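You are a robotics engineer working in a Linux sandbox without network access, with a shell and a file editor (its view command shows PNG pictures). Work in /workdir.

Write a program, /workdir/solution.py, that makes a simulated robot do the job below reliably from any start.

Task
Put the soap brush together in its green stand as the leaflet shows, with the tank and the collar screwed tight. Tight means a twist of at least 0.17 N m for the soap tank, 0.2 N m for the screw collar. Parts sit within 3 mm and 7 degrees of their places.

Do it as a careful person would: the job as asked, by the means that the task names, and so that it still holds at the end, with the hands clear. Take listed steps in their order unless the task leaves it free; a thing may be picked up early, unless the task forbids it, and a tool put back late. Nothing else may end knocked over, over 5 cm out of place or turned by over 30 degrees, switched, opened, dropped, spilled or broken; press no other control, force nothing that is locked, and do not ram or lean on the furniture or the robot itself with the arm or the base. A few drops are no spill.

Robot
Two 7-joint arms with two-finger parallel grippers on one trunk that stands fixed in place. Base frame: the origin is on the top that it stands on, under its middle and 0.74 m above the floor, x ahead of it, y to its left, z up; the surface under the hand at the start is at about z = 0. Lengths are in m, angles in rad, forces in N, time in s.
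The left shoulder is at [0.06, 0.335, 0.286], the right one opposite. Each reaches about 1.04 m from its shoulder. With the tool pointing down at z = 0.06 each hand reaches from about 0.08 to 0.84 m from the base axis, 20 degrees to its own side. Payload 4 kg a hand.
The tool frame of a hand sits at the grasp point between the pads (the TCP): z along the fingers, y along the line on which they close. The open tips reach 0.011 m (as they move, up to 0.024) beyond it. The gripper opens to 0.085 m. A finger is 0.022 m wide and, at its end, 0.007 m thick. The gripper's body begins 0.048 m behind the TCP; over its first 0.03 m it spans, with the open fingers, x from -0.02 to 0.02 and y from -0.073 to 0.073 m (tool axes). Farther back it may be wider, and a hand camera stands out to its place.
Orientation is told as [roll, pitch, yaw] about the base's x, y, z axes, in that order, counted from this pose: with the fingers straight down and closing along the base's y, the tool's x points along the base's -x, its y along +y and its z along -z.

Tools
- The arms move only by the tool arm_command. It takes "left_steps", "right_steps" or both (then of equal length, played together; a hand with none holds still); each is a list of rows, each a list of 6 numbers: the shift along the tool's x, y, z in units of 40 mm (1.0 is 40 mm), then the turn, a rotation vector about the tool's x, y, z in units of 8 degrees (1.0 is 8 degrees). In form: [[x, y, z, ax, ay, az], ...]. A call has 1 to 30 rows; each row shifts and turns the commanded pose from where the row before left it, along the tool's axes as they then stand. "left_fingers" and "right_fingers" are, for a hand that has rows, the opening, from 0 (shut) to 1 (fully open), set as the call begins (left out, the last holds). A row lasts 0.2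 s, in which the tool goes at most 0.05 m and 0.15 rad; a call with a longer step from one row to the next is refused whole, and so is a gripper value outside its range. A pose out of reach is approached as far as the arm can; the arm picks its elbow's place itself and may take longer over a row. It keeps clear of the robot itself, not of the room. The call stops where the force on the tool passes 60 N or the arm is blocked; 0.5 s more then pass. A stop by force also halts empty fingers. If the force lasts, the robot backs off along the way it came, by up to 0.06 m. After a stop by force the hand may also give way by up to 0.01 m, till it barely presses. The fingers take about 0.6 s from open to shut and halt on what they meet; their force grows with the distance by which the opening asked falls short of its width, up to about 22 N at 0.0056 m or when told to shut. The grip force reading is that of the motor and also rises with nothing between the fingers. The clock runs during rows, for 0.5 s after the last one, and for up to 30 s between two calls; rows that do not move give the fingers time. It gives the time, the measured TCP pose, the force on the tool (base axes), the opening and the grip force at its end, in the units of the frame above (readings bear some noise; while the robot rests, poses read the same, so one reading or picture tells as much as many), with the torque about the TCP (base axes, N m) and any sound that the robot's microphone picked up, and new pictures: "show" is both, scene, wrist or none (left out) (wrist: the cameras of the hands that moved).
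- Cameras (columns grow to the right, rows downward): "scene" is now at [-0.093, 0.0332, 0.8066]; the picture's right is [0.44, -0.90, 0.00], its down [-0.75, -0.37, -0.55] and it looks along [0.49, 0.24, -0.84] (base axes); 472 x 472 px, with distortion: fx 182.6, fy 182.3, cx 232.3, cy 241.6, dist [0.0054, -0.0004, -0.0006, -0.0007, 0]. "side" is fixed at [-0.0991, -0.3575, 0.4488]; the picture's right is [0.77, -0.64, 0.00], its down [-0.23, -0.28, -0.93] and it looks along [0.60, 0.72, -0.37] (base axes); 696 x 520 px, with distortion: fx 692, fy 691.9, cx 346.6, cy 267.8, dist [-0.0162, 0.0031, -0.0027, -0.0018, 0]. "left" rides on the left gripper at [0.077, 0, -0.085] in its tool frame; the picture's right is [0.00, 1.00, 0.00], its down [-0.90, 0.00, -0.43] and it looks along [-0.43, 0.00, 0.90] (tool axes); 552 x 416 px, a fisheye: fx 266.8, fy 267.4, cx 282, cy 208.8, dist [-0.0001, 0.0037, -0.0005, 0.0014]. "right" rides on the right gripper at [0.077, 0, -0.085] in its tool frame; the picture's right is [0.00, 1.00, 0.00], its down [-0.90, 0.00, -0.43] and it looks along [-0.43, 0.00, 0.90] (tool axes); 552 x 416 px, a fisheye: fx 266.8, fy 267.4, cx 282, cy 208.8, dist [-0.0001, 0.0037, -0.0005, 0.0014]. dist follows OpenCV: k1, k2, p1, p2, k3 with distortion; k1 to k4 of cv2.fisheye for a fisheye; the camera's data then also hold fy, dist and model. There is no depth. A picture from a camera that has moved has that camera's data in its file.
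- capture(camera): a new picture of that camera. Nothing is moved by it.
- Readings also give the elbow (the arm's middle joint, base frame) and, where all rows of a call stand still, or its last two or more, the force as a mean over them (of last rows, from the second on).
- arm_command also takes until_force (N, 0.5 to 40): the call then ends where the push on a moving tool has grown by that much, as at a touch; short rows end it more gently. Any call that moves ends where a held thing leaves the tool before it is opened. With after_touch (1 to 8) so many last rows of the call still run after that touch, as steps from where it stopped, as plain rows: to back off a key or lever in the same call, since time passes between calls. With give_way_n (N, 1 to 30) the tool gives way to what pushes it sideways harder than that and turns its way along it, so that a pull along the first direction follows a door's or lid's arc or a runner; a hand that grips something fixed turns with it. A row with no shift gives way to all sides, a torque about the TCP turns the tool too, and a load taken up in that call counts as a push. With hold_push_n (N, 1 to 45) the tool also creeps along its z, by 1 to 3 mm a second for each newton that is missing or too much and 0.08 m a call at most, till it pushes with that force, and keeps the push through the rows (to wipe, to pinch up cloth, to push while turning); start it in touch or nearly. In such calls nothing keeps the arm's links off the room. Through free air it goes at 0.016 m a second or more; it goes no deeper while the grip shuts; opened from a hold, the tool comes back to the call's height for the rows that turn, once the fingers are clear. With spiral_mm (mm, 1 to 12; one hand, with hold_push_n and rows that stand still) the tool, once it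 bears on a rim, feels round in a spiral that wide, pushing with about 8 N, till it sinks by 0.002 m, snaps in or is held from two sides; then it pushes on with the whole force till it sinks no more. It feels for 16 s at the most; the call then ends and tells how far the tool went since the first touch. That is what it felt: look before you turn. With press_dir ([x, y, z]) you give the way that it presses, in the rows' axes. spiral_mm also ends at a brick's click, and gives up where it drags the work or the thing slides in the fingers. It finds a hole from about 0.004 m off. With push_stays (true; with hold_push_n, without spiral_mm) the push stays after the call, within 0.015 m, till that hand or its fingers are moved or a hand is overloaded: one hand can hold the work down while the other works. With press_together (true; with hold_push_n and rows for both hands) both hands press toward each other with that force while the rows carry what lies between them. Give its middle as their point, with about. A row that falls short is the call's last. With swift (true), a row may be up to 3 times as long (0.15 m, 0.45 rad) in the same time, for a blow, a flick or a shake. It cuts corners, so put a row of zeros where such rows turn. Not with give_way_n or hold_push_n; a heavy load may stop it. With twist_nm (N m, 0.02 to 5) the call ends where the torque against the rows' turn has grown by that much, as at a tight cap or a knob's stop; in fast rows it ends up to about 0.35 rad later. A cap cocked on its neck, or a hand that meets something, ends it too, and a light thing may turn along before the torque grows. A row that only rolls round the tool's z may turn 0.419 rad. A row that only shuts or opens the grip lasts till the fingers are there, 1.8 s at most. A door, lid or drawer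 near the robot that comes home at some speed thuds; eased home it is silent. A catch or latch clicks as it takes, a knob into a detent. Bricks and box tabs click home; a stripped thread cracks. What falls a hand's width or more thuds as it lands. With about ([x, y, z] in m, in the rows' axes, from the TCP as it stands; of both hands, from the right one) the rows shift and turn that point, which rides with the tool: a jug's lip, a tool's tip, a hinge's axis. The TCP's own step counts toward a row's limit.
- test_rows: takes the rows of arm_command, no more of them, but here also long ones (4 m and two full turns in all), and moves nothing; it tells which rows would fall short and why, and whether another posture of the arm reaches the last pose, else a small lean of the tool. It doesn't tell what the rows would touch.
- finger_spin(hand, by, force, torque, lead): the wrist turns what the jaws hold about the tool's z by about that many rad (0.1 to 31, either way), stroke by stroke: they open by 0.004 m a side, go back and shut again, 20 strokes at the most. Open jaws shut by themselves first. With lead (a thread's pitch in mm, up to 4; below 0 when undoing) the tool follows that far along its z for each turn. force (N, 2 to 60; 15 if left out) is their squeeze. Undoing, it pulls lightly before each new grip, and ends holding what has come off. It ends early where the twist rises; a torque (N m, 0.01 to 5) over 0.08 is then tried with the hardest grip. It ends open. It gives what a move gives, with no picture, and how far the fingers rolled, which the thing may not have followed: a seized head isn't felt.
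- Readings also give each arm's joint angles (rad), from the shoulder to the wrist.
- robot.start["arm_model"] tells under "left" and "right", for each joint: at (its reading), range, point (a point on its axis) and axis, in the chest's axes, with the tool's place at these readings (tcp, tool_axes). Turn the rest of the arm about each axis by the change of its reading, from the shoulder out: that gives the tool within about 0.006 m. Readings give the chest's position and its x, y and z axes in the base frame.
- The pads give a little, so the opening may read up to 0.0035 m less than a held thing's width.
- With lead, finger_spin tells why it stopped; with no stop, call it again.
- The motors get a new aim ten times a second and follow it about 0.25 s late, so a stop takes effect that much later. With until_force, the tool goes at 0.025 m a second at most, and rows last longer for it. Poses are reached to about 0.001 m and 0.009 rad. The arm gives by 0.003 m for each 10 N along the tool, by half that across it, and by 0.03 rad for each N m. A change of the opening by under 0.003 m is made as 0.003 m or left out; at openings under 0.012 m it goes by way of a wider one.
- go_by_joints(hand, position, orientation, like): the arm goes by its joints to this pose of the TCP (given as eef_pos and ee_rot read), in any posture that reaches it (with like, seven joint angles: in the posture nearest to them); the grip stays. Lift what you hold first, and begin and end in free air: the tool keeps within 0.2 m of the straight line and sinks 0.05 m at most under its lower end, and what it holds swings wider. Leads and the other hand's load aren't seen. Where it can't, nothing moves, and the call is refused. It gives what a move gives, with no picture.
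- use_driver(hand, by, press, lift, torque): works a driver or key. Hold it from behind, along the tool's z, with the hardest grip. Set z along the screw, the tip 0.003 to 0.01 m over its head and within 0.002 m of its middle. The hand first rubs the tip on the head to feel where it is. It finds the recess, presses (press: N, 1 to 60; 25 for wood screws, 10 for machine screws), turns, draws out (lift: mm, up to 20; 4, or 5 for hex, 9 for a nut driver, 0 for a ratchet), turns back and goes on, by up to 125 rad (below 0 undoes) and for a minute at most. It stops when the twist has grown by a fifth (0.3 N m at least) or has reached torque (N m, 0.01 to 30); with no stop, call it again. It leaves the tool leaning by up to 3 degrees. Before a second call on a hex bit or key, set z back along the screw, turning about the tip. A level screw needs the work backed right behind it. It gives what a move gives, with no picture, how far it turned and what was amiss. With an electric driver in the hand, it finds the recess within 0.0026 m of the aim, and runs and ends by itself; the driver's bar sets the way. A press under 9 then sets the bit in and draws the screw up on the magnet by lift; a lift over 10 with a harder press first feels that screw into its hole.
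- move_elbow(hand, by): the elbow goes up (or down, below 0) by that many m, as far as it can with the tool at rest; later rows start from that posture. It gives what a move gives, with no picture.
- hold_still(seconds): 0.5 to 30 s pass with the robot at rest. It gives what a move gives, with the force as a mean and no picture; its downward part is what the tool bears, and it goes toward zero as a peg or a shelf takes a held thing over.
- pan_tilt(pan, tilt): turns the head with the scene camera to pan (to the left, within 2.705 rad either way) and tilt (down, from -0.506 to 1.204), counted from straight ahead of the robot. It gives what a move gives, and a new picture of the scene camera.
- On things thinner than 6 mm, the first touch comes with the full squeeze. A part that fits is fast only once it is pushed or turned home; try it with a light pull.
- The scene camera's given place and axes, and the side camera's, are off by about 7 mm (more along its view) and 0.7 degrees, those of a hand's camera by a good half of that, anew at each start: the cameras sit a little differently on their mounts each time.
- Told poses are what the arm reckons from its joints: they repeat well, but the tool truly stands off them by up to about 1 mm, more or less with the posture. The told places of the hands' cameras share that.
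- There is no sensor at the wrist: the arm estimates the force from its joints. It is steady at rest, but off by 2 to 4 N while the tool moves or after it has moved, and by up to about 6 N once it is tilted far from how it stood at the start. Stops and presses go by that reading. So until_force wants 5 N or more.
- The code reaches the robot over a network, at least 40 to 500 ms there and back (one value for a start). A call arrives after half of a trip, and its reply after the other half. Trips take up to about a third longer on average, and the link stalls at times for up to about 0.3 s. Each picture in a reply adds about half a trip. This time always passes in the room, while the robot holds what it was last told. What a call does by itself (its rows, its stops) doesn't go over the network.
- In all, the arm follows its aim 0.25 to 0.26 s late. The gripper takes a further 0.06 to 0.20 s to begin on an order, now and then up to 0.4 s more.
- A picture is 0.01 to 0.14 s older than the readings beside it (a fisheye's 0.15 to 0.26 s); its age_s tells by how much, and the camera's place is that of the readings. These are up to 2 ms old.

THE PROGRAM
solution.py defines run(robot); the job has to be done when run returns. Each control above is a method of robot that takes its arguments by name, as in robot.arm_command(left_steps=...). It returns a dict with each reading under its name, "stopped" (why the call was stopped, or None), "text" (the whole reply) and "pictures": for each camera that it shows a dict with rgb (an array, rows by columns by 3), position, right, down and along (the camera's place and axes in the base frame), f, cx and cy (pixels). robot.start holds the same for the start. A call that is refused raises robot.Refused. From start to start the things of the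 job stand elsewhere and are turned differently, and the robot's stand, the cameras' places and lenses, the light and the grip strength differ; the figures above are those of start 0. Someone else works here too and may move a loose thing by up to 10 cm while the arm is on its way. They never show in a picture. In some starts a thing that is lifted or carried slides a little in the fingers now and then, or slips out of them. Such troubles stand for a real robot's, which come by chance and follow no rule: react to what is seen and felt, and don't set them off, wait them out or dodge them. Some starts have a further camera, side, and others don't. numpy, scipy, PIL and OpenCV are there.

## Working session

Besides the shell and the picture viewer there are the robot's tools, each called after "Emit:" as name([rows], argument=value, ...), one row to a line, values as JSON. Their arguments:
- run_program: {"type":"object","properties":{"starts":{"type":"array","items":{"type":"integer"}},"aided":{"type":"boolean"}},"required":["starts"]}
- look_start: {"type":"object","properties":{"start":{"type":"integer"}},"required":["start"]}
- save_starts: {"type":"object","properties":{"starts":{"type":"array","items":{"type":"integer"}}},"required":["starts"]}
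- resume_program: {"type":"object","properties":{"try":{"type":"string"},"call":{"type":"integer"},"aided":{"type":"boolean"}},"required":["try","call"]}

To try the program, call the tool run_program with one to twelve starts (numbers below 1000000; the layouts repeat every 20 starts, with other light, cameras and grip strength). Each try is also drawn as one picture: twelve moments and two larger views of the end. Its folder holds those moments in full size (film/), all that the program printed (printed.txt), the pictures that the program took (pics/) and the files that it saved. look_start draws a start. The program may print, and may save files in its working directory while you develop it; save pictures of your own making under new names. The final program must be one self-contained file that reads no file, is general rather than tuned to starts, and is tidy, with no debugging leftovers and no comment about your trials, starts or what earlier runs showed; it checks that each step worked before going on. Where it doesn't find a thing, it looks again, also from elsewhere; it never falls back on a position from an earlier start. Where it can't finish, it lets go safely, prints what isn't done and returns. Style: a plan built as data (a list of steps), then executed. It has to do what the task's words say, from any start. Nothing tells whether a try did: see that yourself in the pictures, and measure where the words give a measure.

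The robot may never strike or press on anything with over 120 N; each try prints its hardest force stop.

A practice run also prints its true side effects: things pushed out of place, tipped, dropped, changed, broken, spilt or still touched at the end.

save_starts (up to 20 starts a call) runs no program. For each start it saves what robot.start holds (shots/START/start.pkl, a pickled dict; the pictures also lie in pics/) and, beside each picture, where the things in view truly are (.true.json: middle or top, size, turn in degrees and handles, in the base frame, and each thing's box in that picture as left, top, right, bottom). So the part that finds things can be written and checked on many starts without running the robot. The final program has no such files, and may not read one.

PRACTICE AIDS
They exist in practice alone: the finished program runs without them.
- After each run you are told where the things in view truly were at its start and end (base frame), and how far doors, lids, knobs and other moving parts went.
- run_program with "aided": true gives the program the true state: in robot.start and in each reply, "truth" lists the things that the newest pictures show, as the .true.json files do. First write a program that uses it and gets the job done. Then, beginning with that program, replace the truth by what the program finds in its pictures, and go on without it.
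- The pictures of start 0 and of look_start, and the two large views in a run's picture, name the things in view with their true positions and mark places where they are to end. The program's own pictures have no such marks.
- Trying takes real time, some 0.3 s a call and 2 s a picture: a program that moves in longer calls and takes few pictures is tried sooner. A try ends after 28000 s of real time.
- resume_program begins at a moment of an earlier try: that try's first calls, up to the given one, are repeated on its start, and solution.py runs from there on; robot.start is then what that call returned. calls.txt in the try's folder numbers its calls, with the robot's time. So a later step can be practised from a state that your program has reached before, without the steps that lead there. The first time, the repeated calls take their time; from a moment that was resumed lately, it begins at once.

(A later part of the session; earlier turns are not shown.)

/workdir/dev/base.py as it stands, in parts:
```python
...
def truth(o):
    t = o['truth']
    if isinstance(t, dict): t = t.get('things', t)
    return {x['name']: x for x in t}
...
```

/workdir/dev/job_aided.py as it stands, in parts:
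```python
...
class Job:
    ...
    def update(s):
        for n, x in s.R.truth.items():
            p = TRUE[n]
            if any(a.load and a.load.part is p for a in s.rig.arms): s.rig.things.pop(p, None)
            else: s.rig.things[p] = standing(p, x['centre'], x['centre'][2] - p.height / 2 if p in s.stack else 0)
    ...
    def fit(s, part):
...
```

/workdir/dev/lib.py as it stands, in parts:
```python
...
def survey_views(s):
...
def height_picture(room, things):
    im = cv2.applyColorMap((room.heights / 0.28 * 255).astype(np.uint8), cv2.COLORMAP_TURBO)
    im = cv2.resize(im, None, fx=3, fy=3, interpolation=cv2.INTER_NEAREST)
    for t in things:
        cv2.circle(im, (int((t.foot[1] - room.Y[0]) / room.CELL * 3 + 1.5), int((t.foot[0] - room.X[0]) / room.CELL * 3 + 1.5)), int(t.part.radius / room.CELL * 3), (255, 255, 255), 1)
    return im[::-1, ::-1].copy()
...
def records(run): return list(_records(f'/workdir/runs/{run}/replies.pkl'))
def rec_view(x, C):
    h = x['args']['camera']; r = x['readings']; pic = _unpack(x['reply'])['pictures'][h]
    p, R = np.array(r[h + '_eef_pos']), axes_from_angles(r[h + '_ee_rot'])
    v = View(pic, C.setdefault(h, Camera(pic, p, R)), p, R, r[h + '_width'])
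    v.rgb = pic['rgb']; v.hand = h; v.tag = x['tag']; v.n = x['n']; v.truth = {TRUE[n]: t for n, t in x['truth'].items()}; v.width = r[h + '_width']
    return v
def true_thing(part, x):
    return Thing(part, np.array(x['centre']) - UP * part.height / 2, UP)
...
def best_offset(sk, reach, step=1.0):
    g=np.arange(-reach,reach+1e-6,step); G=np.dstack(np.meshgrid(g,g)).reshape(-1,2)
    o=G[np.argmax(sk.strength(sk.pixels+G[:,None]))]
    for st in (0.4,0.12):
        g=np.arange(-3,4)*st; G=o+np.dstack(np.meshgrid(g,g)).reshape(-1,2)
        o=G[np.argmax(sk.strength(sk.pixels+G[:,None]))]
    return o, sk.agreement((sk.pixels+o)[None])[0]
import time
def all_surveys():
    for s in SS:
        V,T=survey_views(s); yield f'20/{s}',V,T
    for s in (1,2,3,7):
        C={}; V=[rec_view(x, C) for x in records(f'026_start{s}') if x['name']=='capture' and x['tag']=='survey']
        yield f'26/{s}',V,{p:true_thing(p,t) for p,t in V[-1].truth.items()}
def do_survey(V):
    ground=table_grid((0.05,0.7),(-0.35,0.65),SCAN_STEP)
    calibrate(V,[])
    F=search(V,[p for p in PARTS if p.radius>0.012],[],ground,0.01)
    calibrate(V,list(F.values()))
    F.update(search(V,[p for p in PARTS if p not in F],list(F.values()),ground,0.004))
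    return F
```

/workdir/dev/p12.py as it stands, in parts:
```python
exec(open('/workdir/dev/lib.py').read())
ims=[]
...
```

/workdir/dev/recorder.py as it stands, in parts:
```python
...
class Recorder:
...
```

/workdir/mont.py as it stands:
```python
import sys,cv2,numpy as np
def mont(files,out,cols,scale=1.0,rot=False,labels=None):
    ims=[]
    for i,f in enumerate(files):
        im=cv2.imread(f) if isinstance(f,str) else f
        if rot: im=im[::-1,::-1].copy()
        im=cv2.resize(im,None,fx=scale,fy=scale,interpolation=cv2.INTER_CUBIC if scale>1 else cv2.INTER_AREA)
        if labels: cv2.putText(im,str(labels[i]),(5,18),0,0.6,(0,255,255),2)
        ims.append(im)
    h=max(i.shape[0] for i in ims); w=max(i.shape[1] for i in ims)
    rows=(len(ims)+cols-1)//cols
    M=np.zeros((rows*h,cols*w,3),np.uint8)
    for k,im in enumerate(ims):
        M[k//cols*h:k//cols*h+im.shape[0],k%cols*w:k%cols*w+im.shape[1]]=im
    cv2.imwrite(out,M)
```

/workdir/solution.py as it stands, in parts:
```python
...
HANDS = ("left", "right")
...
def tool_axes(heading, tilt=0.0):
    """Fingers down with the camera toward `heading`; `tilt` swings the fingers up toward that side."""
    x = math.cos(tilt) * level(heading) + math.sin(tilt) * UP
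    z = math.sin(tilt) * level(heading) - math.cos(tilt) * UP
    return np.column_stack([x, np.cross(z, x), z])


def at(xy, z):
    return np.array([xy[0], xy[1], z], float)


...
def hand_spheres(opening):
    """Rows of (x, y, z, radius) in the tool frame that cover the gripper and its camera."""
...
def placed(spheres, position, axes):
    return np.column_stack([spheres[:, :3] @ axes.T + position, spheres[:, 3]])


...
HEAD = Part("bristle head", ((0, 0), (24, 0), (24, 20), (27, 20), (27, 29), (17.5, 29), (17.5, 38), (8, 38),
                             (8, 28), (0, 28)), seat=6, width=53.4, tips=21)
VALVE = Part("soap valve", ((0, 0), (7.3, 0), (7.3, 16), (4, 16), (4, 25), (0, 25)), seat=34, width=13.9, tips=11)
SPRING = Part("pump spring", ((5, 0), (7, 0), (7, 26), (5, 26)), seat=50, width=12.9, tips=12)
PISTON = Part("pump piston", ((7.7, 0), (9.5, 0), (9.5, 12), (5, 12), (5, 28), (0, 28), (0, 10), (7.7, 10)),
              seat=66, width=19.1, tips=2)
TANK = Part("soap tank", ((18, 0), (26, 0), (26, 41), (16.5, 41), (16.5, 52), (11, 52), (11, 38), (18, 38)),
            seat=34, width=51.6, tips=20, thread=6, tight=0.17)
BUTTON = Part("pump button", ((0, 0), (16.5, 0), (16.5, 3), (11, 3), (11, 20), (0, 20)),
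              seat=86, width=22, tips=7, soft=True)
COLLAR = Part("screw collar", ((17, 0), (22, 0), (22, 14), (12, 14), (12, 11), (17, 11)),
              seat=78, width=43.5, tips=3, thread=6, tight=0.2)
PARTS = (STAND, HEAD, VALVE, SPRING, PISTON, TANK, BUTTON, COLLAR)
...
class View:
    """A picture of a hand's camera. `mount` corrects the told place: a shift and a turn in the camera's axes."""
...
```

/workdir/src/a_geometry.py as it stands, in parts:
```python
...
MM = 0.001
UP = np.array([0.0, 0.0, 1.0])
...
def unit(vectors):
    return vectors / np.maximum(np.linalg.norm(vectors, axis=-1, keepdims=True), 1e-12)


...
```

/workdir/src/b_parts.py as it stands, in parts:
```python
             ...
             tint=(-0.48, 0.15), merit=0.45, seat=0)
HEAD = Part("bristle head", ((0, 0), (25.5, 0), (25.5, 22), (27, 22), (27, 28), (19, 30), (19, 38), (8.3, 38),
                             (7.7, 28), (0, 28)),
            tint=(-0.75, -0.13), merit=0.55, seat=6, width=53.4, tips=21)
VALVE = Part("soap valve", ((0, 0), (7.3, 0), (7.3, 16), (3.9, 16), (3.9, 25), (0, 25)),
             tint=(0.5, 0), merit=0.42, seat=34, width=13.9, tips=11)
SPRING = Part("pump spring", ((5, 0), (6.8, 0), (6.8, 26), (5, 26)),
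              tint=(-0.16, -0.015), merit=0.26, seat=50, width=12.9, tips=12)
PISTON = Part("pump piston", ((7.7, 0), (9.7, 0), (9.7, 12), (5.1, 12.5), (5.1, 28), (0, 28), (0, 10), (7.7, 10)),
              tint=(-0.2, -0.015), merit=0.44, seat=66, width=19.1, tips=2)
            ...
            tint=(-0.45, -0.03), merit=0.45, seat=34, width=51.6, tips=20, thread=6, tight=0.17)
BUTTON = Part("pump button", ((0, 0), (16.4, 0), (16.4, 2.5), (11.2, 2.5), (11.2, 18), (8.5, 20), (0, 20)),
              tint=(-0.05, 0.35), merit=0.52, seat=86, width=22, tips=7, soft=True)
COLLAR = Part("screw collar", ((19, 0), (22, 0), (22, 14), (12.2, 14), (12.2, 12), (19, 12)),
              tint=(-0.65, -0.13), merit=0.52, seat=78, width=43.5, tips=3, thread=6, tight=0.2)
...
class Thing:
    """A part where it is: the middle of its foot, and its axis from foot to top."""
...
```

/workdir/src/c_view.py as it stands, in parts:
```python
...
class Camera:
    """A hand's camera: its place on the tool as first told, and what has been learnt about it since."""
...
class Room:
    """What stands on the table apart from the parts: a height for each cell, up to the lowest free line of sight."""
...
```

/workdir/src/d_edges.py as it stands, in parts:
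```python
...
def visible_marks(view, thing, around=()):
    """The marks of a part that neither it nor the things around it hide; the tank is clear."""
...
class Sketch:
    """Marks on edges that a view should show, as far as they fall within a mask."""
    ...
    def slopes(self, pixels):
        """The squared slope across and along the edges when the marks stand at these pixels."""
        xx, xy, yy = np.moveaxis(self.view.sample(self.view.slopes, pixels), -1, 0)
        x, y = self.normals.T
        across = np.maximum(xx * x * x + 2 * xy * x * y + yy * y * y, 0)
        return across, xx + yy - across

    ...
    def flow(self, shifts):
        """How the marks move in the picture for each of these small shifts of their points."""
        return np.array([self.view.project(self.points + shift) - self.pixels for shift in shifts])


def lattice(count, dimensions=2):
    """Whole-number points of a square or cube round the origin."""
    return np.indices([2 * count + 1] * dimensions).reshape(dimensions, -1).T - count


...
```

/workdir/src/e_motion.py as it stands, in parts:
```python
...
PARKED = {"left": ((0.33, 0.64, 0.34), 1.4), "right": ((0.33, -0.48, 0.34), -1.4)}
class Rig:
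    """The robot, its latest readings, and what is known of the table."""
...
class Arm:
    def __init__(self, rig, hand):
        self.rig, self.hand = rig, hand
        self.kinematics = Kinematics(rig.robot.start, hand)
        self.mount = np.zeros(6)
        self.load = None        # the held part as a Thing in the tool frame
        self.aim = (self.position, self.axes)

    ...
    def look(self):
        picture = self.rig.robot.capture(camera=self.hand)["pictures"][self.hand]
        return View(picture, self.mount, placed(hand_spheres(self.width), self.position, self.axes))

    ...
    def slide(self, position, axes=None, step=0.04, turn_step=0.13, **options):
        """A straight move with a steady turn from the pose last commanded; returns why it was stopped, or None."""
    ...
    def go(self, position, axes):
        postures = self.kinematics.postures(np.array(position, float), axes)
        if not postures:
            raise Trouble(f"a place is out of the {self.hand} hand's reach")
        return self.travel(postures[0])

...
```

View /workdir/m.png

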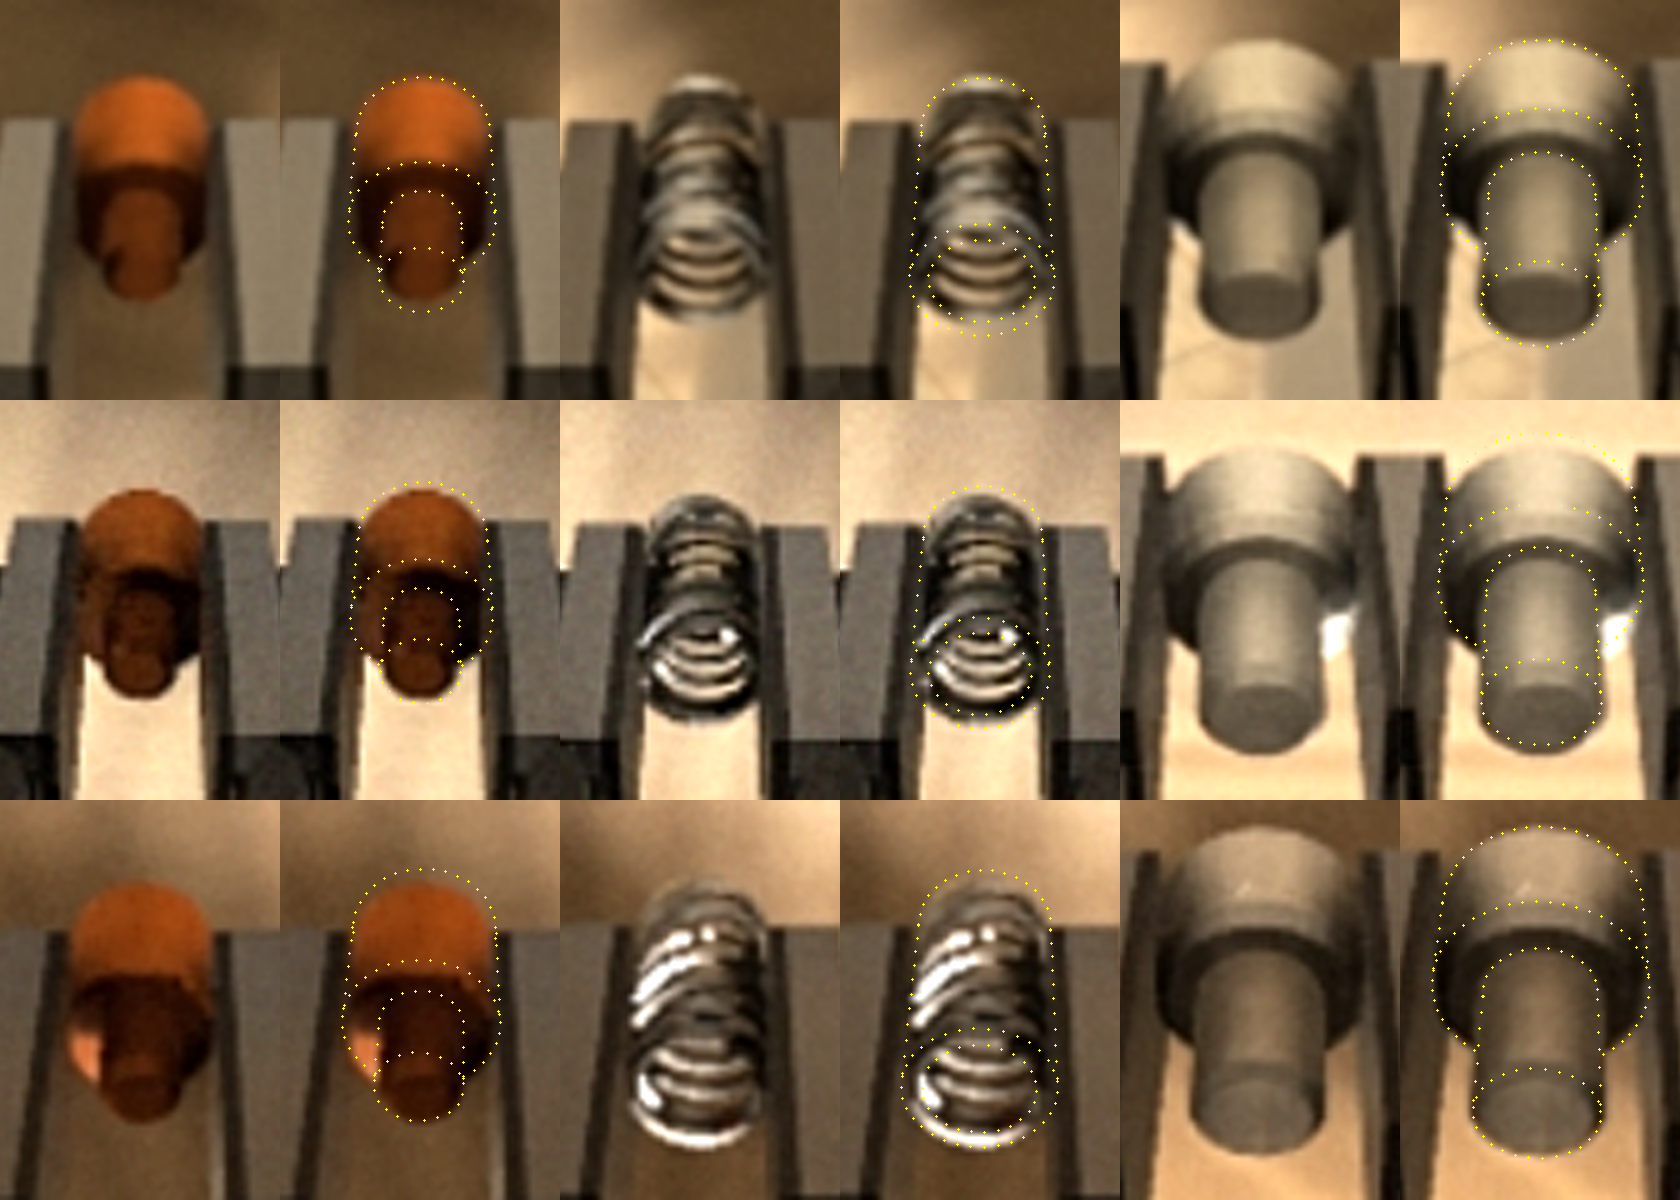

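```bash
cd /workdir && cat > dev/p13.py <<'E'
exec(open('/workdir/dev/lib.py').read())
import dataclasses
from scipy.optimize import minimize
D={p:[] for p in PARTS}
for s in (1,2,3,7):
    C={}; R=[x for x in records(f'026_start{s}') if x['name']=='capture']
    V=[rec_view(x,C) for x in R if x['tag']=='survey']; F=do_survey(V)
    for x in R:
        tag=x['tag'].split()[0]
        if tag not in('hover','close','aside','gripped','lifted'): continue
        p=[q for q in PARTS if x['tag'].endswith(q.name)][0]
        v=rec_view(x,C); tt=lambda q:true_thing(q,v.truth[q])
        if tag in('close','hover'): t,a=fit(v,tt(p),0.008); D[p].append((v,t,False)); continue
        if tag=='gripped': load=(v.tool.T@(t.foot-v.tcp)*[1,0,1],v.tool.T@UP); continue
        D[p].append((v,Thing(p,v.tcp+v.tool@load[0],v.tool@load[1]),True))
def sk_for(v,t,held):
    P,Dr=visible_marks(v,t)
    k=np.abs((P-v.tcp)@v.tool[:,1])<v.opening/2-0.3*MM if held else np.ones(len(P),bool)
    return Sketch(v,P[k],Dr[k],v.lens)
for p in (VALVE,SPRING,PISTON,BUTTON,HEAD,COLLAR,TANK):
    out=np.array(p.outline,float)
    for it in range(3):
        q=dataclasses.replace(p,outline=tuple(map(tuple,out))); acc=np.zeros((len(out),13,13)); tot=[]
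        for v,t,held in D[p]:
            t=Thing(q,t.foot,t.axis); sk=sk_for(v,t,held); o,a=best_offset(sk,2); tot.append(a)
            rel=sk.points-t.foot; z=rel@t.axis; rad=rel-z[:,None]*t.axis; r=np.linalg.norm(rad,axis=1)
            fl=sk.flow([unit(rad)*MM,t.axis*MM]); G=lattice(6)*0.2
            ac,al=sk.slopes(sk.pixels+o+np.tensordot(G,fl,1)); S=np.log1p(ac/(4+al))
            for k,(rr,zz) in enumerate(out):
                m=(np.abs(r*1000-rr)<0.01)&(np.abs(z*1000-zz)<0.01); acc[k]+=S[:,m].sum(1).reshape(13,13)
        for k in range(len(out)):
            if acc[k].max()>100:
                G=lattice(6)*0.2; sc=acc[k].ravel()/acc[k].max()-0.05*(G**2).sum(1); out[k]+=G[np.argmax(sc)]*0.7
        print(p.name,np.mean(tot).round(3),out.round(1).tolist())
E
python3 dev/p13.py
```

```text
soap valve 0.636 [[0.0, 0.0], [7.0, 0.0], [7.2, 16.0], [3.8, 16.0], [3.8, 24.6], [0.0, 25.0]]
soap valve 0.654 [[0.0, 0.0], [6.9, 0.0], [7.2, 16.0], [3.6, 15.9], [3.8, 24.3], [0.0, 25.0]]
soap valve 0.653 [[0.0, 0.0], [6.9, 0.1], [7.2, 16.0], [3.6, 15.9], [3.8, 24.3], [0.0, 25.0]]
pump spring 0.536 [[5.0, 0.0], [6.7, 0.3], [6.7, 26.0], [5.0, 26.0]]
pump spring 0.545 [[5.0, 0.0], [6.5, 0.3], [6.5, 26.1], [5.0, 25.9]]
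pump spring 0.547 [[5.0, 0.0], [6.5, 0.4], [6.5, 26.1], [5.0, 25.9]]
pump piston 0.59 [[7.7, 0.0], [9.6, 0.0], [9.8, 11.9], [5.1, 12.6], [5.4, 27.7], [0.0, 28.0], [0.0, 10.0], [7.7, 10.0]]
pump piston 0.6 [[7.7, 0.0], [9.6, 0.1], [9.8, 11.9], [5.1, 12.8], [5.4, 27.7], [0.0, 28.0], [0.0, 10.0], [7.7, 10.0]]
pump piston 0.599 [[7.7, 0.0], [9.6, 0.1], [9.8, 11.9], [5.1, 12.9], [5.4, 27.7], [0.0, 28.0], [0.0, 10.0], [7.7, 10.0]]Traceback (most recent call last):
  File "/workdir/dev/p13.py", line 25, in <module>
    t=Thing(q,t.foot,t.axis); sk=sk_for(v,t,held); o,a=best_offset(sk,2); tot.append(a)
                                                       ~~~~~~~~~~~^^^^^^
  File "<string>", line 47, in best_offset
  File "/workdir/src/d_edges.py", line 84, in strength
    across, along = self.slopes(pixels)
                    ~~~~~~~~~~~^^^^^^^^
  File "/workdir/src/d_edges.py", line 73, in slopes
    xx, xy, yy = np.moveaxis(self.view.sample(self.view.slopes, pixels), -1, 0)
                             ~~~~~~~~~~~~~~~~^^^^^^^^^^^^^^^^^^^^^^^^^^
  File "/workdir/src/c_view.py", line 107, in sample
    values = cv2.remap(image, flat, None, cv2.INTER_LINEAR, borderMode=cv2.BORDER_REPLICATE)
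cv2.error: OpenCV(4.12.0) /io/opencv/modules/imgproc/src/imgwarp.cpp:1703: error: (-215:Assertion failed) !_map1.empty() in function 'remap'
```

```bash
cd /workdir && sed -i 's/t=Thing(q,t.foot,t.axis); sk=sk_for(v,t,held); o,a/t=Thing(q,t.foot,t.axis); sk=sk_for(v,t,held)\n            if not len(sk.points): print("empty",v.tag,v.n,t,v.tcp,v.opening); continue\n            o,a/; s/for p in (VALVE,SPRING,PISTON,BUTTON/for p in (BUTTON/' dev/p13.py && python3 dev/p13.py 2>&1 | cut -c1-420
```

```text
empty hover pump button 227 Thing(part=Part(name='pump button', outline=((np.float64(0.0), np.float64(0.0)), (np.float64(16.4), np.float64(0.0)), (np.float64(16.4), np.float64(2.5)), (np.float64(11.2), np.float64(2.5)), (np.float64(11.2), np.float64(18.0)), (np.float64(8.5), np.float64(20.0)), (np.float64(0.0), np.float64(20.0))), tint=(-0.05, 0.35), merit=0.52, seat=86, width=22, tips=7, thread=0.0, tight=0.0, soft=
pump button 0.673 [[0.0, 0.0], [16.3, 0.1], [16.5, 2.1], [11.2, 2.5], [11.2, 17.7], [8.5, 20.4], [0.0, 20.0]]
empty hover pump button 227 Thing(part=Part(name='pump button', outline=((np.float64(0.0), np.float64(0.0)), (np.float64(16.259999999999998), np.float64(0.13999999999999999)), (np.float64(16.54), np.float64(2.08)), (np.float64(11.2), np.float64(2.5)), (np.float64(11.2), np.float64(17.72)), (np.float64(8.5), np.float64(20.42)), (np.float64(0.0), np.float64(20.0))), tint=(-0.05, 0.35), merit=0.52, seat=86, width=22, ti
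pump button 0.679 [[0.0, 0.0], [16.1, 0.1], [16.7, 1.9], [11.2, 2.5], [11.3, 17.6], [8.5, 20.7], [0.0, 20.0]]
empty hover pump button 227 Thing(part=Part(name='pump button', outline=((np.float64(0.0), np.float64(0.0)), (np.float64(16.119999999999997), np.float64(0.13999999999999999)), (np.float64(16.68), np.float64(1.9400000000000002)), (np.float64(11.2), np.float64(2.5)), (np.float64(11.34), np.float64(17.58)), (np.float64(8.5), np.float64(20.700000000000003)), (np.float64(0.0), np.float64(20.0))), tint=(-0.05, 0.35), merit
pump button 0.68 [[0.0, 0.0], [16.0, 0.0], [16.7, 1.8], [11.2, 2.5], [11.3, 17.4], [8.5, 20.8], [0.0, 20.0]]
bristle head 0.715 [[0.0, 0.0], [25.5, 0.1], [25.5, 22.0], [26.7, 22.0], [27.0, 27.9], [19.1, 30.1], [19.0, 38.0], [8.2, 37.6], [7.8, 28.6], [0.0, 28.0]]
bristle head 0.73 [[0.0, 0.0], [25.5, 0.3], [25.5, 22.0], [26.7, 22.1], [27.0, 27.7], [19.1, 30.1], [19.0, 38.0], [8.0, 37.4], [7.8, 28.8], [0.0, 28.0]]
bristle head 0.734 [[0.0, 0.0], [25.5, 0.3], [25.5, 22.0], [26.7, 22.1], [27.0, 27.6], [19.1, 30.1], [19.0, 38.0], [8.0, 37.3], [7.7, 29.1], [0.0, 28.0]]
screw collar 0.811 [[18.9, 0.0], [21.9, 0.0], [22.0, 13.9], [12.3, 14.1], [12.6, 12.8], [19.0, 12.0]]
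screw collar 0.822 [[18.7, 0.0], [21.9, 0.0], [22.0, 13.7], [12.5, 14.1], [12.8, 13.4], [19.0, 12.0]]
screw collar 0.816 [[18.4, 0.1], [21.9, 0.0], [22.0, 13.6], [12.5, 14.1], [12.6, 13.8], [19.0, 12.0]]
soap tank 0.761 [[20.6, -0.1], [26.1, -0.1], [26.1, 41.0], [16.7, 44.1], [16.7, 52.1], [10.6, 52.1], [10.5, 42.1], [21.0, 40.0]]
soap tank 0.767 [[20.4, -0.1], [26.3, -0.1], [26.1, 41.0], [16.7, 44.1], [16.7, 52.3], [10.6, 52.1], [10.5, 42.3], [21.0, 40.0]]
soap tank 0.767 [[20.4, -0.1], [26.3, -0.1], [26.1, 41.0], [16.7, 44.1], [16.7, 52.3], [10.6, 52.1], [10.5, 42.3], [21.0, 40.0]]
```

```bash
cd /workdir && python3 - <<'E'
s=open('src/b_parts.py').read()
s=s.replace("((0, 0), (7.3, 0), (7.3, 16), (3.9, 16), (3.9, 25), (0, 25))","((0, 0), (7, 0), (7.2, 16), (3.7, 16), (3.8, 24.5), (0, 24.5))")
s=s.replace("((5, 0), (6.8, 0), (6.8, 26), (5, 26))","((5, 0), (6.6, 0), (6.6, 26), (5, 26))")
s=s.replace("((7.7, 0), (9.7, 0), (9.7, 12), (5.1, 12.5), (5.1, 28), (0, 28), (0, 10), (7.7, 10))","((7.7, 0), (9.7, 0), (9.7, 12), (5.2, 12.7), (5.3, 27.7), (0, 27.7), (0, 10), (7.7, 10))")
s=s.replace("(16.4, 2.5), (11.2, 2.5), (11.2, 18), (8.5, 20), (0, 20))","(16.4, 2), (11.2, 2.5), (11.2, 17.6), (8.5, 20.3), (0, 20.3))")
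s=s.replace("(19, 38), (8.3, 38),\n                             (7.7, 28), (0, 28))","(19, 38), (8.1, 37.6),\n                             (7.7, 28.5), (0, 28.5))")
s=s.replace("((19, 0), (22, 0), (22, 14), (12.2, 14), (12.2, 12), (19, 12))","((18.7, 0), (22, 0), (22, 14), (12.4, 14), (12.4, 12.5), (18.7, 12.5))")
open('src/b_parts.py','w').write(s)
s=open('src/e_motion.py').read()
s=s.replace('''        self.mount = np.zeros(6)
''','''        self.camera = Camera(rig.robot.start["pictures"][hand], self.position, self.axes)
''')
s=s.replace("return View(picture, self.mount, placed(hand_spheres(self.width), self.position, self.axes))","return View(picture, self.camera, self.position, self.axes, self.width)")
open('src/e_motion.py','w').write(s)
E
cat > dev/job_survey.py <<'E'


SURVEY = [("left", (0.33, 0.36, 0.32), 1.9), ("left", *PARKED["left"]),
          ("right", (0.25, 0.05, 0.30), 2.9), ("right", (0.33, 0.10, 0.30), 1.57), ("right", (0.55, -0.12, 0.35), 0.0),
          ("right", (0.32, -0.05, 0.30), -0.9), ("right", *PARKED["right"]),
          ("left", (0.55, 0.36, 0.35), 0.0), ("left", (0.55, 0.10, 0.35), 0.0), ("left", (0.33, 0.17, 0.30), -1.57)]

def run(robot):
    R = Recorder(robot); rig = Rig(R); R.tag = 'survey'
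    arms = dict(zip(HANDS, rig.arms)); views = []
    for arm in rig.arms: arm.slide(at(arm.position, max(arm.position[2], 0.32)))
    for hand, p, h in SURVEY:
        arms[hand].go(p, tool_axes(h)); views.append(arms[hand].look())
    print(rig.readings['time_s'])
E
cat src/[a-f]_*.py dev/recorder.py dev/job_survey.py > solution.py; python3 -c "
import ast;ast.parse(open('solution.py').read())"; python3 - <<'E'
import pickle,numpy as np
st=pickle.load(open('/workdir/shots/0/start.pkl','rb')); print(np.round(st['arm_model']['left']['range'],2).tolist()); print(list(st['pictures']['left'].keys()))
E
grep -n -i "tank\|MOVED" runs/025_start0/log.txt 2>/dev/null | head -5; ls runs | tail -30
```

```text
[[-3.05, 3.05], [-2.2, 2.2], [-3.05, 3.05], [0.03, 2.53], [-3.05, 3.05], [-2.04, 2.04], [-3.05, 3.05]]
['position', 'right', 'down', 'along', 'f', 'cx', 'cy', 'fy', 'dist', 'model', 'age_s', 'rgb']
011_start3
012_start3
013_start3
014_start3
015_start3
016_start3
017_start3
018_start3
019_start3
020_start0
020_start1
020_start10
020_start12
020_start14
020_start15
020_start17
020_start2
020_start4
020_start5
020_start7
020_start8
021_start3
022_start3
023_start3
024_start3
025_start3
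026_start1
026_start2
026_start3
026_start7
```

Emit:
run_program(starts=[6,9,11,13,16,18,19,32], aided=true)

```text
start 6: the program ran to its end; ended at 50 s after 26 calls; force stops 0; side effects: none; picture: runs/027_start6/film.png
truly, at the start (base frame, m): brush stand middle [0.376, 0.261, 0.011], turned -146.0 degrees; bristle head middle [0.384, 0.135, 0.019], turned 70.0 degrees; soap valve middle [0.547, 0.413, 0.013], turned 152.0 degrees; pump spring middle [0.262, 0.09, 0.013], turned -19.0 degrees; pump piston middle [0.32, 0.063, 0.014], turned 144.0 degrees; pump button middle [0.4, 0.048, 0.01], turned 111.0 degrees; soap tank middle [0.15, 0.225, 0.026], turned 86.0 degrees; screw collar middle [0.252, 0.27, 0.007], turned 9.0 degrees; garlic dip middle [0.494, 0.595, 0.024], turned -90.0 degrees; olive slice middle [0.411, 0.56, 0.021], turned -90.0 degrees; serving board middle [0.429, 0.56, 0.005], turned -90.0 degrees; pesto dip middle [0.534, 0.525, 0.024], turned -90.0 degrees; salami slice middle [0.329, 0.56, 0.021], turned -90.0 degrees; caddy divider middle [0.328, -0.143, 0.081], turned 0.0 degrees; plate hoop middle [0.328, -0.173, 0.052], turned -90.0 degrees; plate hoop middle [0.328, -0.203, 0.052], turned -90.0 degrees
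truly, at the end (base frame, m): brush stand middle [0.376, 0.261, 0.011], turned -146.0 degrees; bristle head middle [0.384, 0.135, 0.019], turned 70.0 degrees; soap valve middle [0.547, 0.413, 0.013], turned 152.0 degrees; pump spring middle [0.262, 0.09, 0.013], turned -19.0 degrees; pump piston middle [0.32, 0.063, 0.014], turned 144.0 degrees; pump button middle [0.4, 0.048, 0.01], turned 111.0 degrees; soap tank middle [0.15, 0.225, 0.026], turned 86.0 degrees; screw collar middle [0.252, 0.27, 0.007], turned 9.0 degrees; plate hoop middle [0.328, -0.323, 0.052], turned -90.0 degrees; plate hoop middle [0.328, -0.293, 0.052], turned -90.0 degrees; drainer base middle [0.373, -0.525, 0.016], turned -90.0 degrees; leaflet middle [0.599, 0.14, 0.133], turned -86.0 degrees; plate hoop middle [0.328, -0.263, 0.052], turned -90.0 degrees; plate hoop middle [0.328, -0.233, 0.052], turned -90.0 degrees; long rail middle [0.226, -0.36, 0.005], turned -90.0 degrees; caddy divider middle [0.328, -0.143, 0.081], turned 0.0 degrees
49.4

start 9: the program ran to its end; ended at 42 s after 26 calls; force stops 0; side effects: none; picture: runs/027_start9/film.png
truly, at the start (base frame, m): brush stand middle [0.414, 0.328, 0.011], turned -69.0 degrees; bristle head middle [0.395, 0.111, 0.019], turned -11.0 degrees; soap valve middle [0.404, 0.04, 0.013], turned -152.0 degrees; pump spring middle [0.146, 0.204, 0.013], turned 0.0 degrees; pump piston middle [0.203, 0.141, 0.014], turned -123.0 degrees; pump button middle [0.405, 0.192, 0.01], turned -43.0 degrees; soap tank middle [0.276, -0.021, 0.026], turned -45.0 degrees; screw collar middle [0.315, 0.117, 0.007], turned 80.0 degrees; garlic dip middle [0.494, 0.595, 0.024], turned -90.0 degrees; caddy divider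 middle [0.328, -0.143, 0.081], turned 0.0 degrees; olive slice middle [0.411, 0.56, 0.021], turned -90.0 degrees; pesto dip middle [0.534, 0.525, 0.024], turned -90.0 degrees; serving board middle [0.429, 0.56, 0.005], turned -90.0 degrees; plate hoop middle [0.328, -0.173, 0.052], turned -90.0 degrees; salami slice middle [0.329, 0.56, 0.021], turned -90.0 degrees; plate hoop middle [0.328, -0.203, 0.052], turned -90.0 degrees
truly, at the end (base frame, m): brush stand middle [0.414, 0.328, 0.011], turned -69.0 degrees; bristle head middle [0.395, 0.111, 0.019], turned -11.0 degrees; soap valve middle [0.404, 0.04, 0.013], turned -152.0 degrees; pump spring middle [0.146, 0.204, 0.013], turned 0.0 degrees; pump piston middle [0.203, 0.141, 0.014], turned -123.0 degrees; pump button middle [0.405, 0.192, 0.01], turned -43.0 degrees; soap tank middle [0.276, -0.021, 0.026], turned -45.0 degrees; screw collar middle [0.315, 0.117, 0.007], turned 80.0 degrees; plate hoop middle [0.328, -0.323, 0.052], turned -90.0 degrees; plate hoop middle [0.328, -0.293, 0.052], turned -90.0 degrees; drainer base middle [0.373, -0.525, 0.016], turned -90.0 degrees; plate hoop middle [0.328, -0.263, 0.052], turned -90.0 degrees; leaflet middle [0.619, 0.11, 0.133], turned -91.0 degrees; plate hoop middle [0.328, -0.233, 0.052], turned -90.0 degrees; long rail middle [0.226, -0.36, 0.005], turned -90.0 degrees; caddy divider middle [0.328, -0.143, 0.081], turned 0.0 degrees
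42.1

start 11: the program ran to its end; ended at 53 s after 27 calls; force stops 0; side effects: none; picture: runs/027_start11/film.png
truly, at the start (base frame, m): brush stand middle [0.186, 0.262, 0.011], turned -2.0 degrees; bristle head middle [0.352, 0.142, 0.019], turned 164.0 degrees; soap valve middle [0.324, 0.269, 0.013], turned -87.0 degrees; pump spring middle [0.505, 0.048, 0.013], turned 150.0 degrees; pump piston middle [0.394, 0.067, 0.014], turned -107.0 degrees; pump button middle [0.273, -0.024, 0.01], turned -122.0 degrees; soap tank middle [0.18, 0.042, 0.026], turned 142.0 degrees; screw collar middle [0.463, 0.238, 0.007], turned -36.0 degrees; garlic dip middle [0.494, 0.545, 0.024], turned -90.0 degrees; pesto dip middle [0.534, 0.475, 0.024], turned -90.0 degrees; olive slice middle [0.411, 0.51, 0.021], turned -90.0 degrees; serving board middle [0.429, 0.51, 0.005], turned -90.0 degrees; caddy divider middle [0.328, -0.193, 0.081], turned 0.0 degrees; salami slice middle [0.329, 0.51, 0.021], turned -90.0 degrees; plate hoop middle [0.328, -0.223, 0.052], turned -90.0 degrees; leaflet middle [0.637, 0.11, 0.133], turned -90.0 degrees
truly, at the end (base frame, m): brush stand middle [0.186, 0.262, 0.011], turned -2.0 degrees; bristle head middle [0.352, 0.142, 0.019], turned 164.0 degrees; soap valve middle [0.324, 0.269, 0.013], turned -87.0 degrees; pump spring middle [0.505, 0.048, 0.013], turned 150.0 degrees; pump piston middle [0.394, 0.067, 0.014], turned -107.0 degrees; pump button middle [0.273, -0.024, 0.01], turned -122.0 degrees; soap tank middle [0.18, 0.042, 0.026], turned 142.0 degrees; screw collar middle [0.463, 0.238, 0.007], turned -36.0 degrees; plate hoop middle [0.328, -0.373, 0.052], turned -90.0 degrees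; plate hoop middle [0.328, -0.343, 0.052], turned -90.0 degrees; plate hoop middle [0.328, -0.313, 0.052], turned -90.0 degrees; plate hoop middle [0.328, -0.283, 0.052], turned -90.0 degrees; drainer base middle [0.373, -0.575, 0.016], turned -90.0 degrees; plate hoop middle [0.328, -0.253, 0.052], turned -90.0 degrees; long rail middle [0.226, -0.41, 0.005], turned -90.0 degrees; leaflet middle [0.637, 0.11, 0.133], turned -90.0 degrees
52.4

start 13: the program ran to its end; ended at 43 s after 26 calls; force stops 0; side effects: none; picture: runs/027_start13/film.png
truly, at the start (base frame, m): brush stand middle [0.465, 0.295, 0.011], turned -95.0 degrees; bristle head middle [0.36, 0.255, 0.019], turned 49.0 degrees; soap valve middle [0.285, 0.233, 0.013], turned 62.0 degrees; pump spring middle [0.34, 0.066, 0.013], turned -41.0 degrees; pump piston middle [0.223, -0.031, 0.014], turned -30.0 degrees; pump button middle [0.369, -0.049, 0.01], turned 137.0 degrees; soap tank middle [0.255, 0.122, 0.026], turned 71.0 degrees; screw collar middle [0.343, 0.136, 0.007], turned 90.0 degrees; caddy divider middle [0.328, -0.193, 0.081], turned 0.0 degrees; leaflet middle [0.637, 0.11, 0.133], turned -90.0 degrees; olive slice middle [0.411, 0.51, 0.021], turned -90.0 degrees; garlic dip middle [0.494, 0.545, 0.024], turned -90.0 degrees; salami slice middle [0.329, 0.51, 0.021], turned -90.0 degrees; plate hoop middle [0.328, -0.223, 0.052], turned -90.0 degrees; serving board middle [0.429, 0.51, 0.005], turned -90.0 degrees; pesto dip middle [0.534, 0.475, 0.024], turned -90.0 degrees
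truly, at the end (base frame, m): brush stand middle [0.465, 0.295, 0.011], turned -95.0 degrees; bristle head middle [0.36, 0.255, 0.019], turned 49.0 degrees; soap valve middle [0.285, 0.233, 0.013], turned 62.0 degrees; pump spring middle [0.34, 0.066, 0.013], turned -41.0 degrees; pump piston middle [0.223, -0.031, 0.014], turned -30.0 degrees; pump button middle [0.369, -0.049, 0.01], turned 137.0 degrees; soap tank middle [0.255, 0.122, 0.026], turned 71.0 degrees; screw collar middle [0.343, 0.136, 0.007], turned 90.0 degrees; plate hoop middle [0.328, -0.373, 0.052], turned -90.0 degrees; plate hoop middle [0.328, -0.343, 0.052], turned -90.0 degrees; plate hoop middle [0.328, -0.313, 0.052], turned -90.0 degrees; plate hoop middle [0.328, -0.283, 0.052], turned -90.0 degrees; drainer base middle [0.373, -0.575, 0.016], turned -90.0 degrees; plate hoop middle [0.328, -0.253, 0.052], turned -90.0 degrees; long rail middle [0.226, -0.41, 0.005], turned -90.0 degrees; leaflet middle [0.637, 0.11, 0.133], turned -90.0 degrees
43.1

start 16: the program ran to its end; ended at 46 s after 29 calls; force stops 0; side effects: none; picture: runs/027_start16/film.png
truly, at the start (base frame, m): brush stand middle [0.428, 0.189, 0.011], turned -76.0 degrees; bristle head middle [0.276, 0.151, 0.019], turned -173.0 degrees; soap valve middle [0.338, 0.299, 0.013], turned -56.0 degrees; pump spring middle [0.311, 0.094, 0.013], turned -35.0 degrees; pump piston middle [0.391, 0.057, 0.014], turned -125.0 degrees; pump button middle [0.29, 0.031, 0.01], turned 69.0 degrees; soap tank middle [0.217, -0.028, 0.026], turned 97.0 degrees; screw collar middle [0.476, 0.032, 0.007], turned -117.0 degrees; caddy divider middle [0.328, -0.193, 0.081], turned 0.0 degrees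; pesto dip middle [0.534, 0.475, 0.024], turned -90.0 degrees; olive slice middle [0.411, 0.51, 0.021], turned -90.0 degrees; garlic dip middle [0.494, 0.545, 0.024], turned -90.0 degrees; plate hoop middle [0.328, -0.223, 0.052], turned -90.0 degrees; serving board middle [0.429, 0.51, 0.005], turned -90.0 degrees; plate hoop middle [0.328, -0.253, 0.052], turned -90.0 degrees; salami slice middle [0.329, 0.51, 0.021], turned -90.0 degrees
truly, at the end (base frame, m): brush stand middle [0.428, 0.189, 0.011], turned -76.0 degrees; bristle head middle [0.276, 0.151, 0.019], turned -173.0 degrees; soap valve middle [0.338, 0.299, 0.013], turned -56.0 degrees; pump spring middle [0.311, 0.094, 0.013], turned -35.0 degrees; pump piston middle [0.391, 0.057, 0.014], turned -125.0 degrees; pump button middle [0.29, 0.031, 0.01], turned 69.0 degrees; soap tank middle [0.217, -0.028, 0.026], turned 97.0 degrees; screw collar middle [0.476, 0.032, 0.007], turned -117.0 degrees; plate hoop middle [0.328, -0.373, 0.052], turned -90.0 degrees; plate hoop middle [0.328, -0.343, 0.052], turned -90.0 degrees; plate hoop middle [0.328, -0.313, 0.052], turned -90.0 degrees; plate hoop middle [0.328, -0.283, 0.052], turned -90.0 degrees; drainer base middle [0.373, -0.575, 0.016], turned -90.0 degrees; plate hoop middle [0.328, -0.253, 0.052], turned -90.0 degrees; long rail middle [0.226, -0.41, 0.005], turned -90.0 degrees; leaflet middle [0.632, 0.12, 0.133], turned -90.0 degrees
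45.9

start 18: the program ran to its end; ended at 58 s after 29 calls; force stops 0; side effects: none; picture: runs/027_start18/film.png
truly, at the start (base frame, m): brush stand middle [0.119, 0.077, 0.011], turned 180.0 degrees; bristle head middle [0.453, 0.317, 0.019], turned -66.0 degrees; soap valve middle [0.309, 0.189, 0.013], turned 85.0 degrees; pump spring middle [0.427, 0.191, 0.013], turned 118.0 degrees; pump piston middle [0.294, -0.034, 0.014], turned 89.0 degrees; pump button middle [0.41, 0.019, 0.01], turned -78.0 degrees; soap tank middle [0.299, 0.063, 0.026], turned 176.0 degrees; screw collar middle [0.318, 0.244, 0.007], turned -89.0 degrees; pesto dip middle [0.534, 0.475, 0.024], turned -90.0 degrees; olive slice middle [0.411, 0.51, 0.021], turned -90.0 degrees; garlic dip middle [0.494, 0.545, 0.024], turned -90.0 degrees; serving board middle [0.429, 0.51, 0.005], turned -90.0 degrees; salami slice middle [0.329, 0.51, 0.021], turned -90.0 degrees; caddy divider middle [0.328, -0.193, 0.081], turned 0.0 degrees; plate hoop middle [0.328, -0.223, 0.052], turned -90.0 degrees; plate hoop middle [0.328, -0.253, 0.052], turned -90.0 degrees
truly, at the end (base frame, m): brush stand middle [0.119, 0.077, 0.011], turned 180.0 degrees; bristle head middle [0.453, 0.317, 0.019], turned -66.0 degrees; soap valve middle [0.309, 0.189, 0.013], turned 85.0 degrees; pump spring middle [0.427, 0.191, 0.013], turned 118.0 degrees; pump piston middle [0.294, -0.034, 0.014], turned 89.0 degrees; pump button middle [0.41, 0.019, 0.01], turned -78.0 degrees; soap tank middle [0.299, 0.063, 0.026], turned 176.0 degrees; screw collar middle [0.318, 0.244, 0.007], turned -89.0 degrees; plate hoop middle [0.328, -0.373, 0.052], turned -90.0 degrees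; plate hoop middle [0.328, -0.343, 0.052], turned -90.0 degrees; plate hoop middle [0.328, -0.313, 0.052], turned -90.0 degrees; plate hoop middle [0.328, -0.283, 0.052], turned -90.0 degrees; drainer base middle [0.373, -0.575, 0.016], turned -90.0 degrees; long rail middle [0.226, -0.41, 0.005], turned -90.0 degrees; plate hoop middle [0.328, -0.253, 0.052], turned -90.0 degrees; leaflet middle [0.62, 0.057, 0.133], turned -87.0 degrees
57.3

start 19: the program ran to its end; ended at 55 s after 26 calls; force stops 0; side effects: none; picture: runs/027_start19/film.png
truly, at the start (base frame, m): brush stand middle [0.285, 0.287, 0.011], turned -47.0 degrees; bristle head middle [0.339, -0.02, 0.019], turned 76.0 degrees; soap valve middle [0.482, 0.168, 0.013], turned 7.0 degrees; pump spring middle [0.482, 0.036, 0.013], turned 110.0 degrees; pump piston middle [0.354, 0.145, 0.014], turned 39.0 degrees; pump button middle [0.417, 0.249, 0.01], turned -18.0 degrees; soap tank middle [0.283, 0.158, 0.026], turned 16.0 degrees; screw collar middle [0.433, 0.093, 0.007], turned -88.0 degrees; garlic dip middle [0.494, 0.545, 0.024], turned -90.0 degrees; olive slice middle [0.411, 0.51, 0.021], turned -90.0 degrees; serving board middle [0.429, 0.51, 0.005], turned -90.0 degrees; caddy divider middle [0.328, -0.193, 0.081], turned 0.0 degrees; salami slice middle [0.329, 0.51, 0.021], turned -90.0 degrees; pesto dip middle [0.534, 0.475, 0.024], turned -90.0 degrees; plate hoop middle [0.328, -0.223, 0.052], turned -90.0 degrees; leaflet middle [0.637, 0.11, 0.133], turned -90.0 degrees
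truly, at the end (base frame, m): brush stand middle [0.285, 0.287, 0.011], turned -47.0 degrees; bristle head middle [0.339, -0.02, 0.019], turned 76.0 degrees; soap valve middle [0.482, 0.168, 0.013], turned 7.0 degrees; pump spring middle [0.482, 0.036, 0.013], turned 110.0 degrees; pump piston middle [0.354, 0.145, 0.014], turned 39.0 degrees; pump button middle [0.417, 0.249, 0.01], turned -18.0 degrees; soap tank middle [0.283, 0.158, 0.026], turned 16.0 degrees; screw collar middle [0.433, 0.093, 0.007], turned -88.0 degrees; plate hoop middle [0.328, -0.373, 0.052], turned -90.0 degrees; plate hoop middle [0.328, -0.343, 0.052], turned -90.0 degrees; plate hoop middle [0.328, -0.313, 0.052], turned -90.0 degrees; plate hoop middle [0.328, -0.283, 0.052], turned -90.0 degrees; drainer base middle [0.373, -0.575, 0.016], turned -90.0 degrees; plate hoop middle [0.328, -0.253, 0.052], turned -90.0 degrees; long rail middle [0.226, -0.41, 0.005], turned -90.0 degrees; leaflet middle [0.637, 0.11, 0.133], turned -90.0 degrees
54.4

start 32: the program ran to its end; ended at 46 s after 26 calls; force stops 0; side effects: none; picture: runs/027_start32/film.png
truly, at the start (base frame, m): brush stand middle [0.244, 0.165, 0.011], turned 25.0 degrees; bristle head middle [0.316, 0.287, 0.019], turned 166.0 degrees; soap valve middle [0.248, 0.356, 0.013], turned 57.0 degrees; pump spring middle [0.383, 0.276, 0.013], turned 40.0 degrees; pump piston middle [0.429, 0.277, 0.014], turned -151.0 degrees; pump button middle [0.085, 0.22, 0.01], turned -93.0 degrees; soap tank middle [0.331, 0.041, 0.026], turned 174.0 degrees; screw collar middle [0.359, -0.033, 0.007], turned -17.0 degrees; caddy divider middle [0.278, -0.093, 0.081], turned 0.0 degrees; pesto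 dip middle [0.484, 0.575, 0.024], turned -90.0 degrees; olive slice middle [0.361, 0.61, 0.021], turned -90.0 degrees; serving board middle [0.379, 0.61, 0.005], turned -90.0 degrees; salami slice middle [0.279, 0.61, 0.021], turned -90.0 degrees; plate hoop middle [0.278, -0.123, 0.052], turned -90.0 degrees; garlic dip middle [0.444, 0.645, 0.024], turned -90.0 degrees; leaflet middle [0.578, 0.226, 0.133], turned -92.0 degrees
truly, at the end (base frame, m): brush stand middle [0.244, 0.165, 0.011], turned 25.0 degrees; bristle head middle [0.316, 0.287, 0.019], turned 166.0 degrees; soap valve middle [0.248, 0.356, 0.013], turned 57.0 degrees; pump spring middle [0.383, 0.276, 0.013], turned 40.0 degrees; pump piston middle [0.429, 0.277, 0.014], turned -151.0 degrees; pump button middle [0.085, 0.22, 0.01], turned -93.0 degrees; soap tank middle [0.331, 0.041, 0.026], turned 174.0 degrees; screw collar middle [0.359, -0.033, 0.007], turned -17.0 degrees; leaflet middle [0.578, 0.226, 0.133], turned -92.0 degrees; drainer base middle [0.323, -0.475, 0.016], turned -90.0 degrees; caddy divider middle [0.278, -0.093, 0.081], turned 0.0 degrees; plate hoop middle [0.278, -0.273, 0.052], turned -90.0 degrees; leaflet middle [0.587, -0.475, 0.133], turned -90.0 degrees; plate hoop middle [0.278, -0.243, 0.052], turned -90.0 degrees; plate hoop middle [0.278, -0.123, 0.052], turned -90.0 degrees; plate hoop middle [0.278, -0.213, 0.052], turned -90.0 degrees
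46.1
```

```bash
cd /workdir && python3 - <<'E'
s=open('dev/lib.py').read()
a=s.index('def all_surveys'); b=s.index('def do_survey')
s=s[:a]+'''def run_survey(run):
    C={}; R=[x for x in records(run) if x['name']=='capture']; V=[rec_view(x, C) for x in R[:10]]
    return V,{p:true_thing(p,t) for p,t in V[-1].truth.items()}
LAY={s:f'026_start{s}' for s in (1,2,3,7)}; LAY.update({s%20:f'027_start{s}' for s in (6,9,11,13,16,18,19,32)})
def all_surveys():
    for s in range(20):
        yield (s,*(run_survey(LAY[s]) if s in LAY else survey_views(s)))
'''+s[b:]
open('dev/lib.py','w').write(s)
E
cat > dev/p14.py <<'E'
exec(open('/workdir/dev/lib.py').read())
ims=[];out={}
for s,V,T in all_surveys():
    t0=time.time(); F=do_survey(V); t1=time.time(); room=Room(V,F.values())
    print(s,len(F),[round(float(np.linalg.norm(F[p].foot-T[p].foot))*1000,1) for p in PARTS if p in F],round(t1-t0,1),round(time.time()-t1,1))
    ims.append(height_picture(room,T.values())[30:370,60:500]); out[s]=(room.heights,[F[p].foot for p in PARTS])
mont(ims,'/workdir/m.png',4,labels=list(range(20))); pickle.dump(out,open('/workdir/dev/rooms.pkl','wb'))
E
python3 dev/p14.py
```

```text
0 8 [0.5, 0.6, 1.0, 0.4, 0.7, 0.8, 0.3, 0.8] 6.9 1.5
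1 8 [1.0, 0.8, 1.0, 0.9, 0.8, 1.2, 0.5, 1.1] 7.4 1.5
2 8 [0.2, 0.6, 1.0, 1.6, 0.4, 0.8, 0.6, 0.7] 8.2 1.5
3 8 [0.3, 0.6, 0.9, 1.6, 0.2, 0.3, 0.7, 0.3] 9.3 1.9
4 8 [0.4, 0.7, 0.6, 1.0, 0.4, 0.3, 0.2, 0.2] 6.6 1.3
5 8 [0.3, 1.0, 1.1, 1.2, 1.0, 1.0, 0.6, 0.5] 6.6 1.3
6 7 [0.7, 0.2, 0.4, 0.4, 0.7, 0.5, 0.5] 8.3 1.5Traceback (most recent call last):
  File "/workdir/dev/p14.py", line 6, in <module>
    ims.append(height_picture(room,T.values())[30:370,60:500]); out[s]=(room.heights,[F[p].foot for p in PARTS])
                                                                                      ~^^^
KeyError: Part(name='soap valve', outline=((0, 0), (7, 0), (7.2, 16), (3.7, 16), (3.8, 24.5), (0, 24.5)), tint=(0.5, 0), merit=0.42, seat=34, width=13.9, tips=11, thread=0.0, tight=0.0, soft=False)
```

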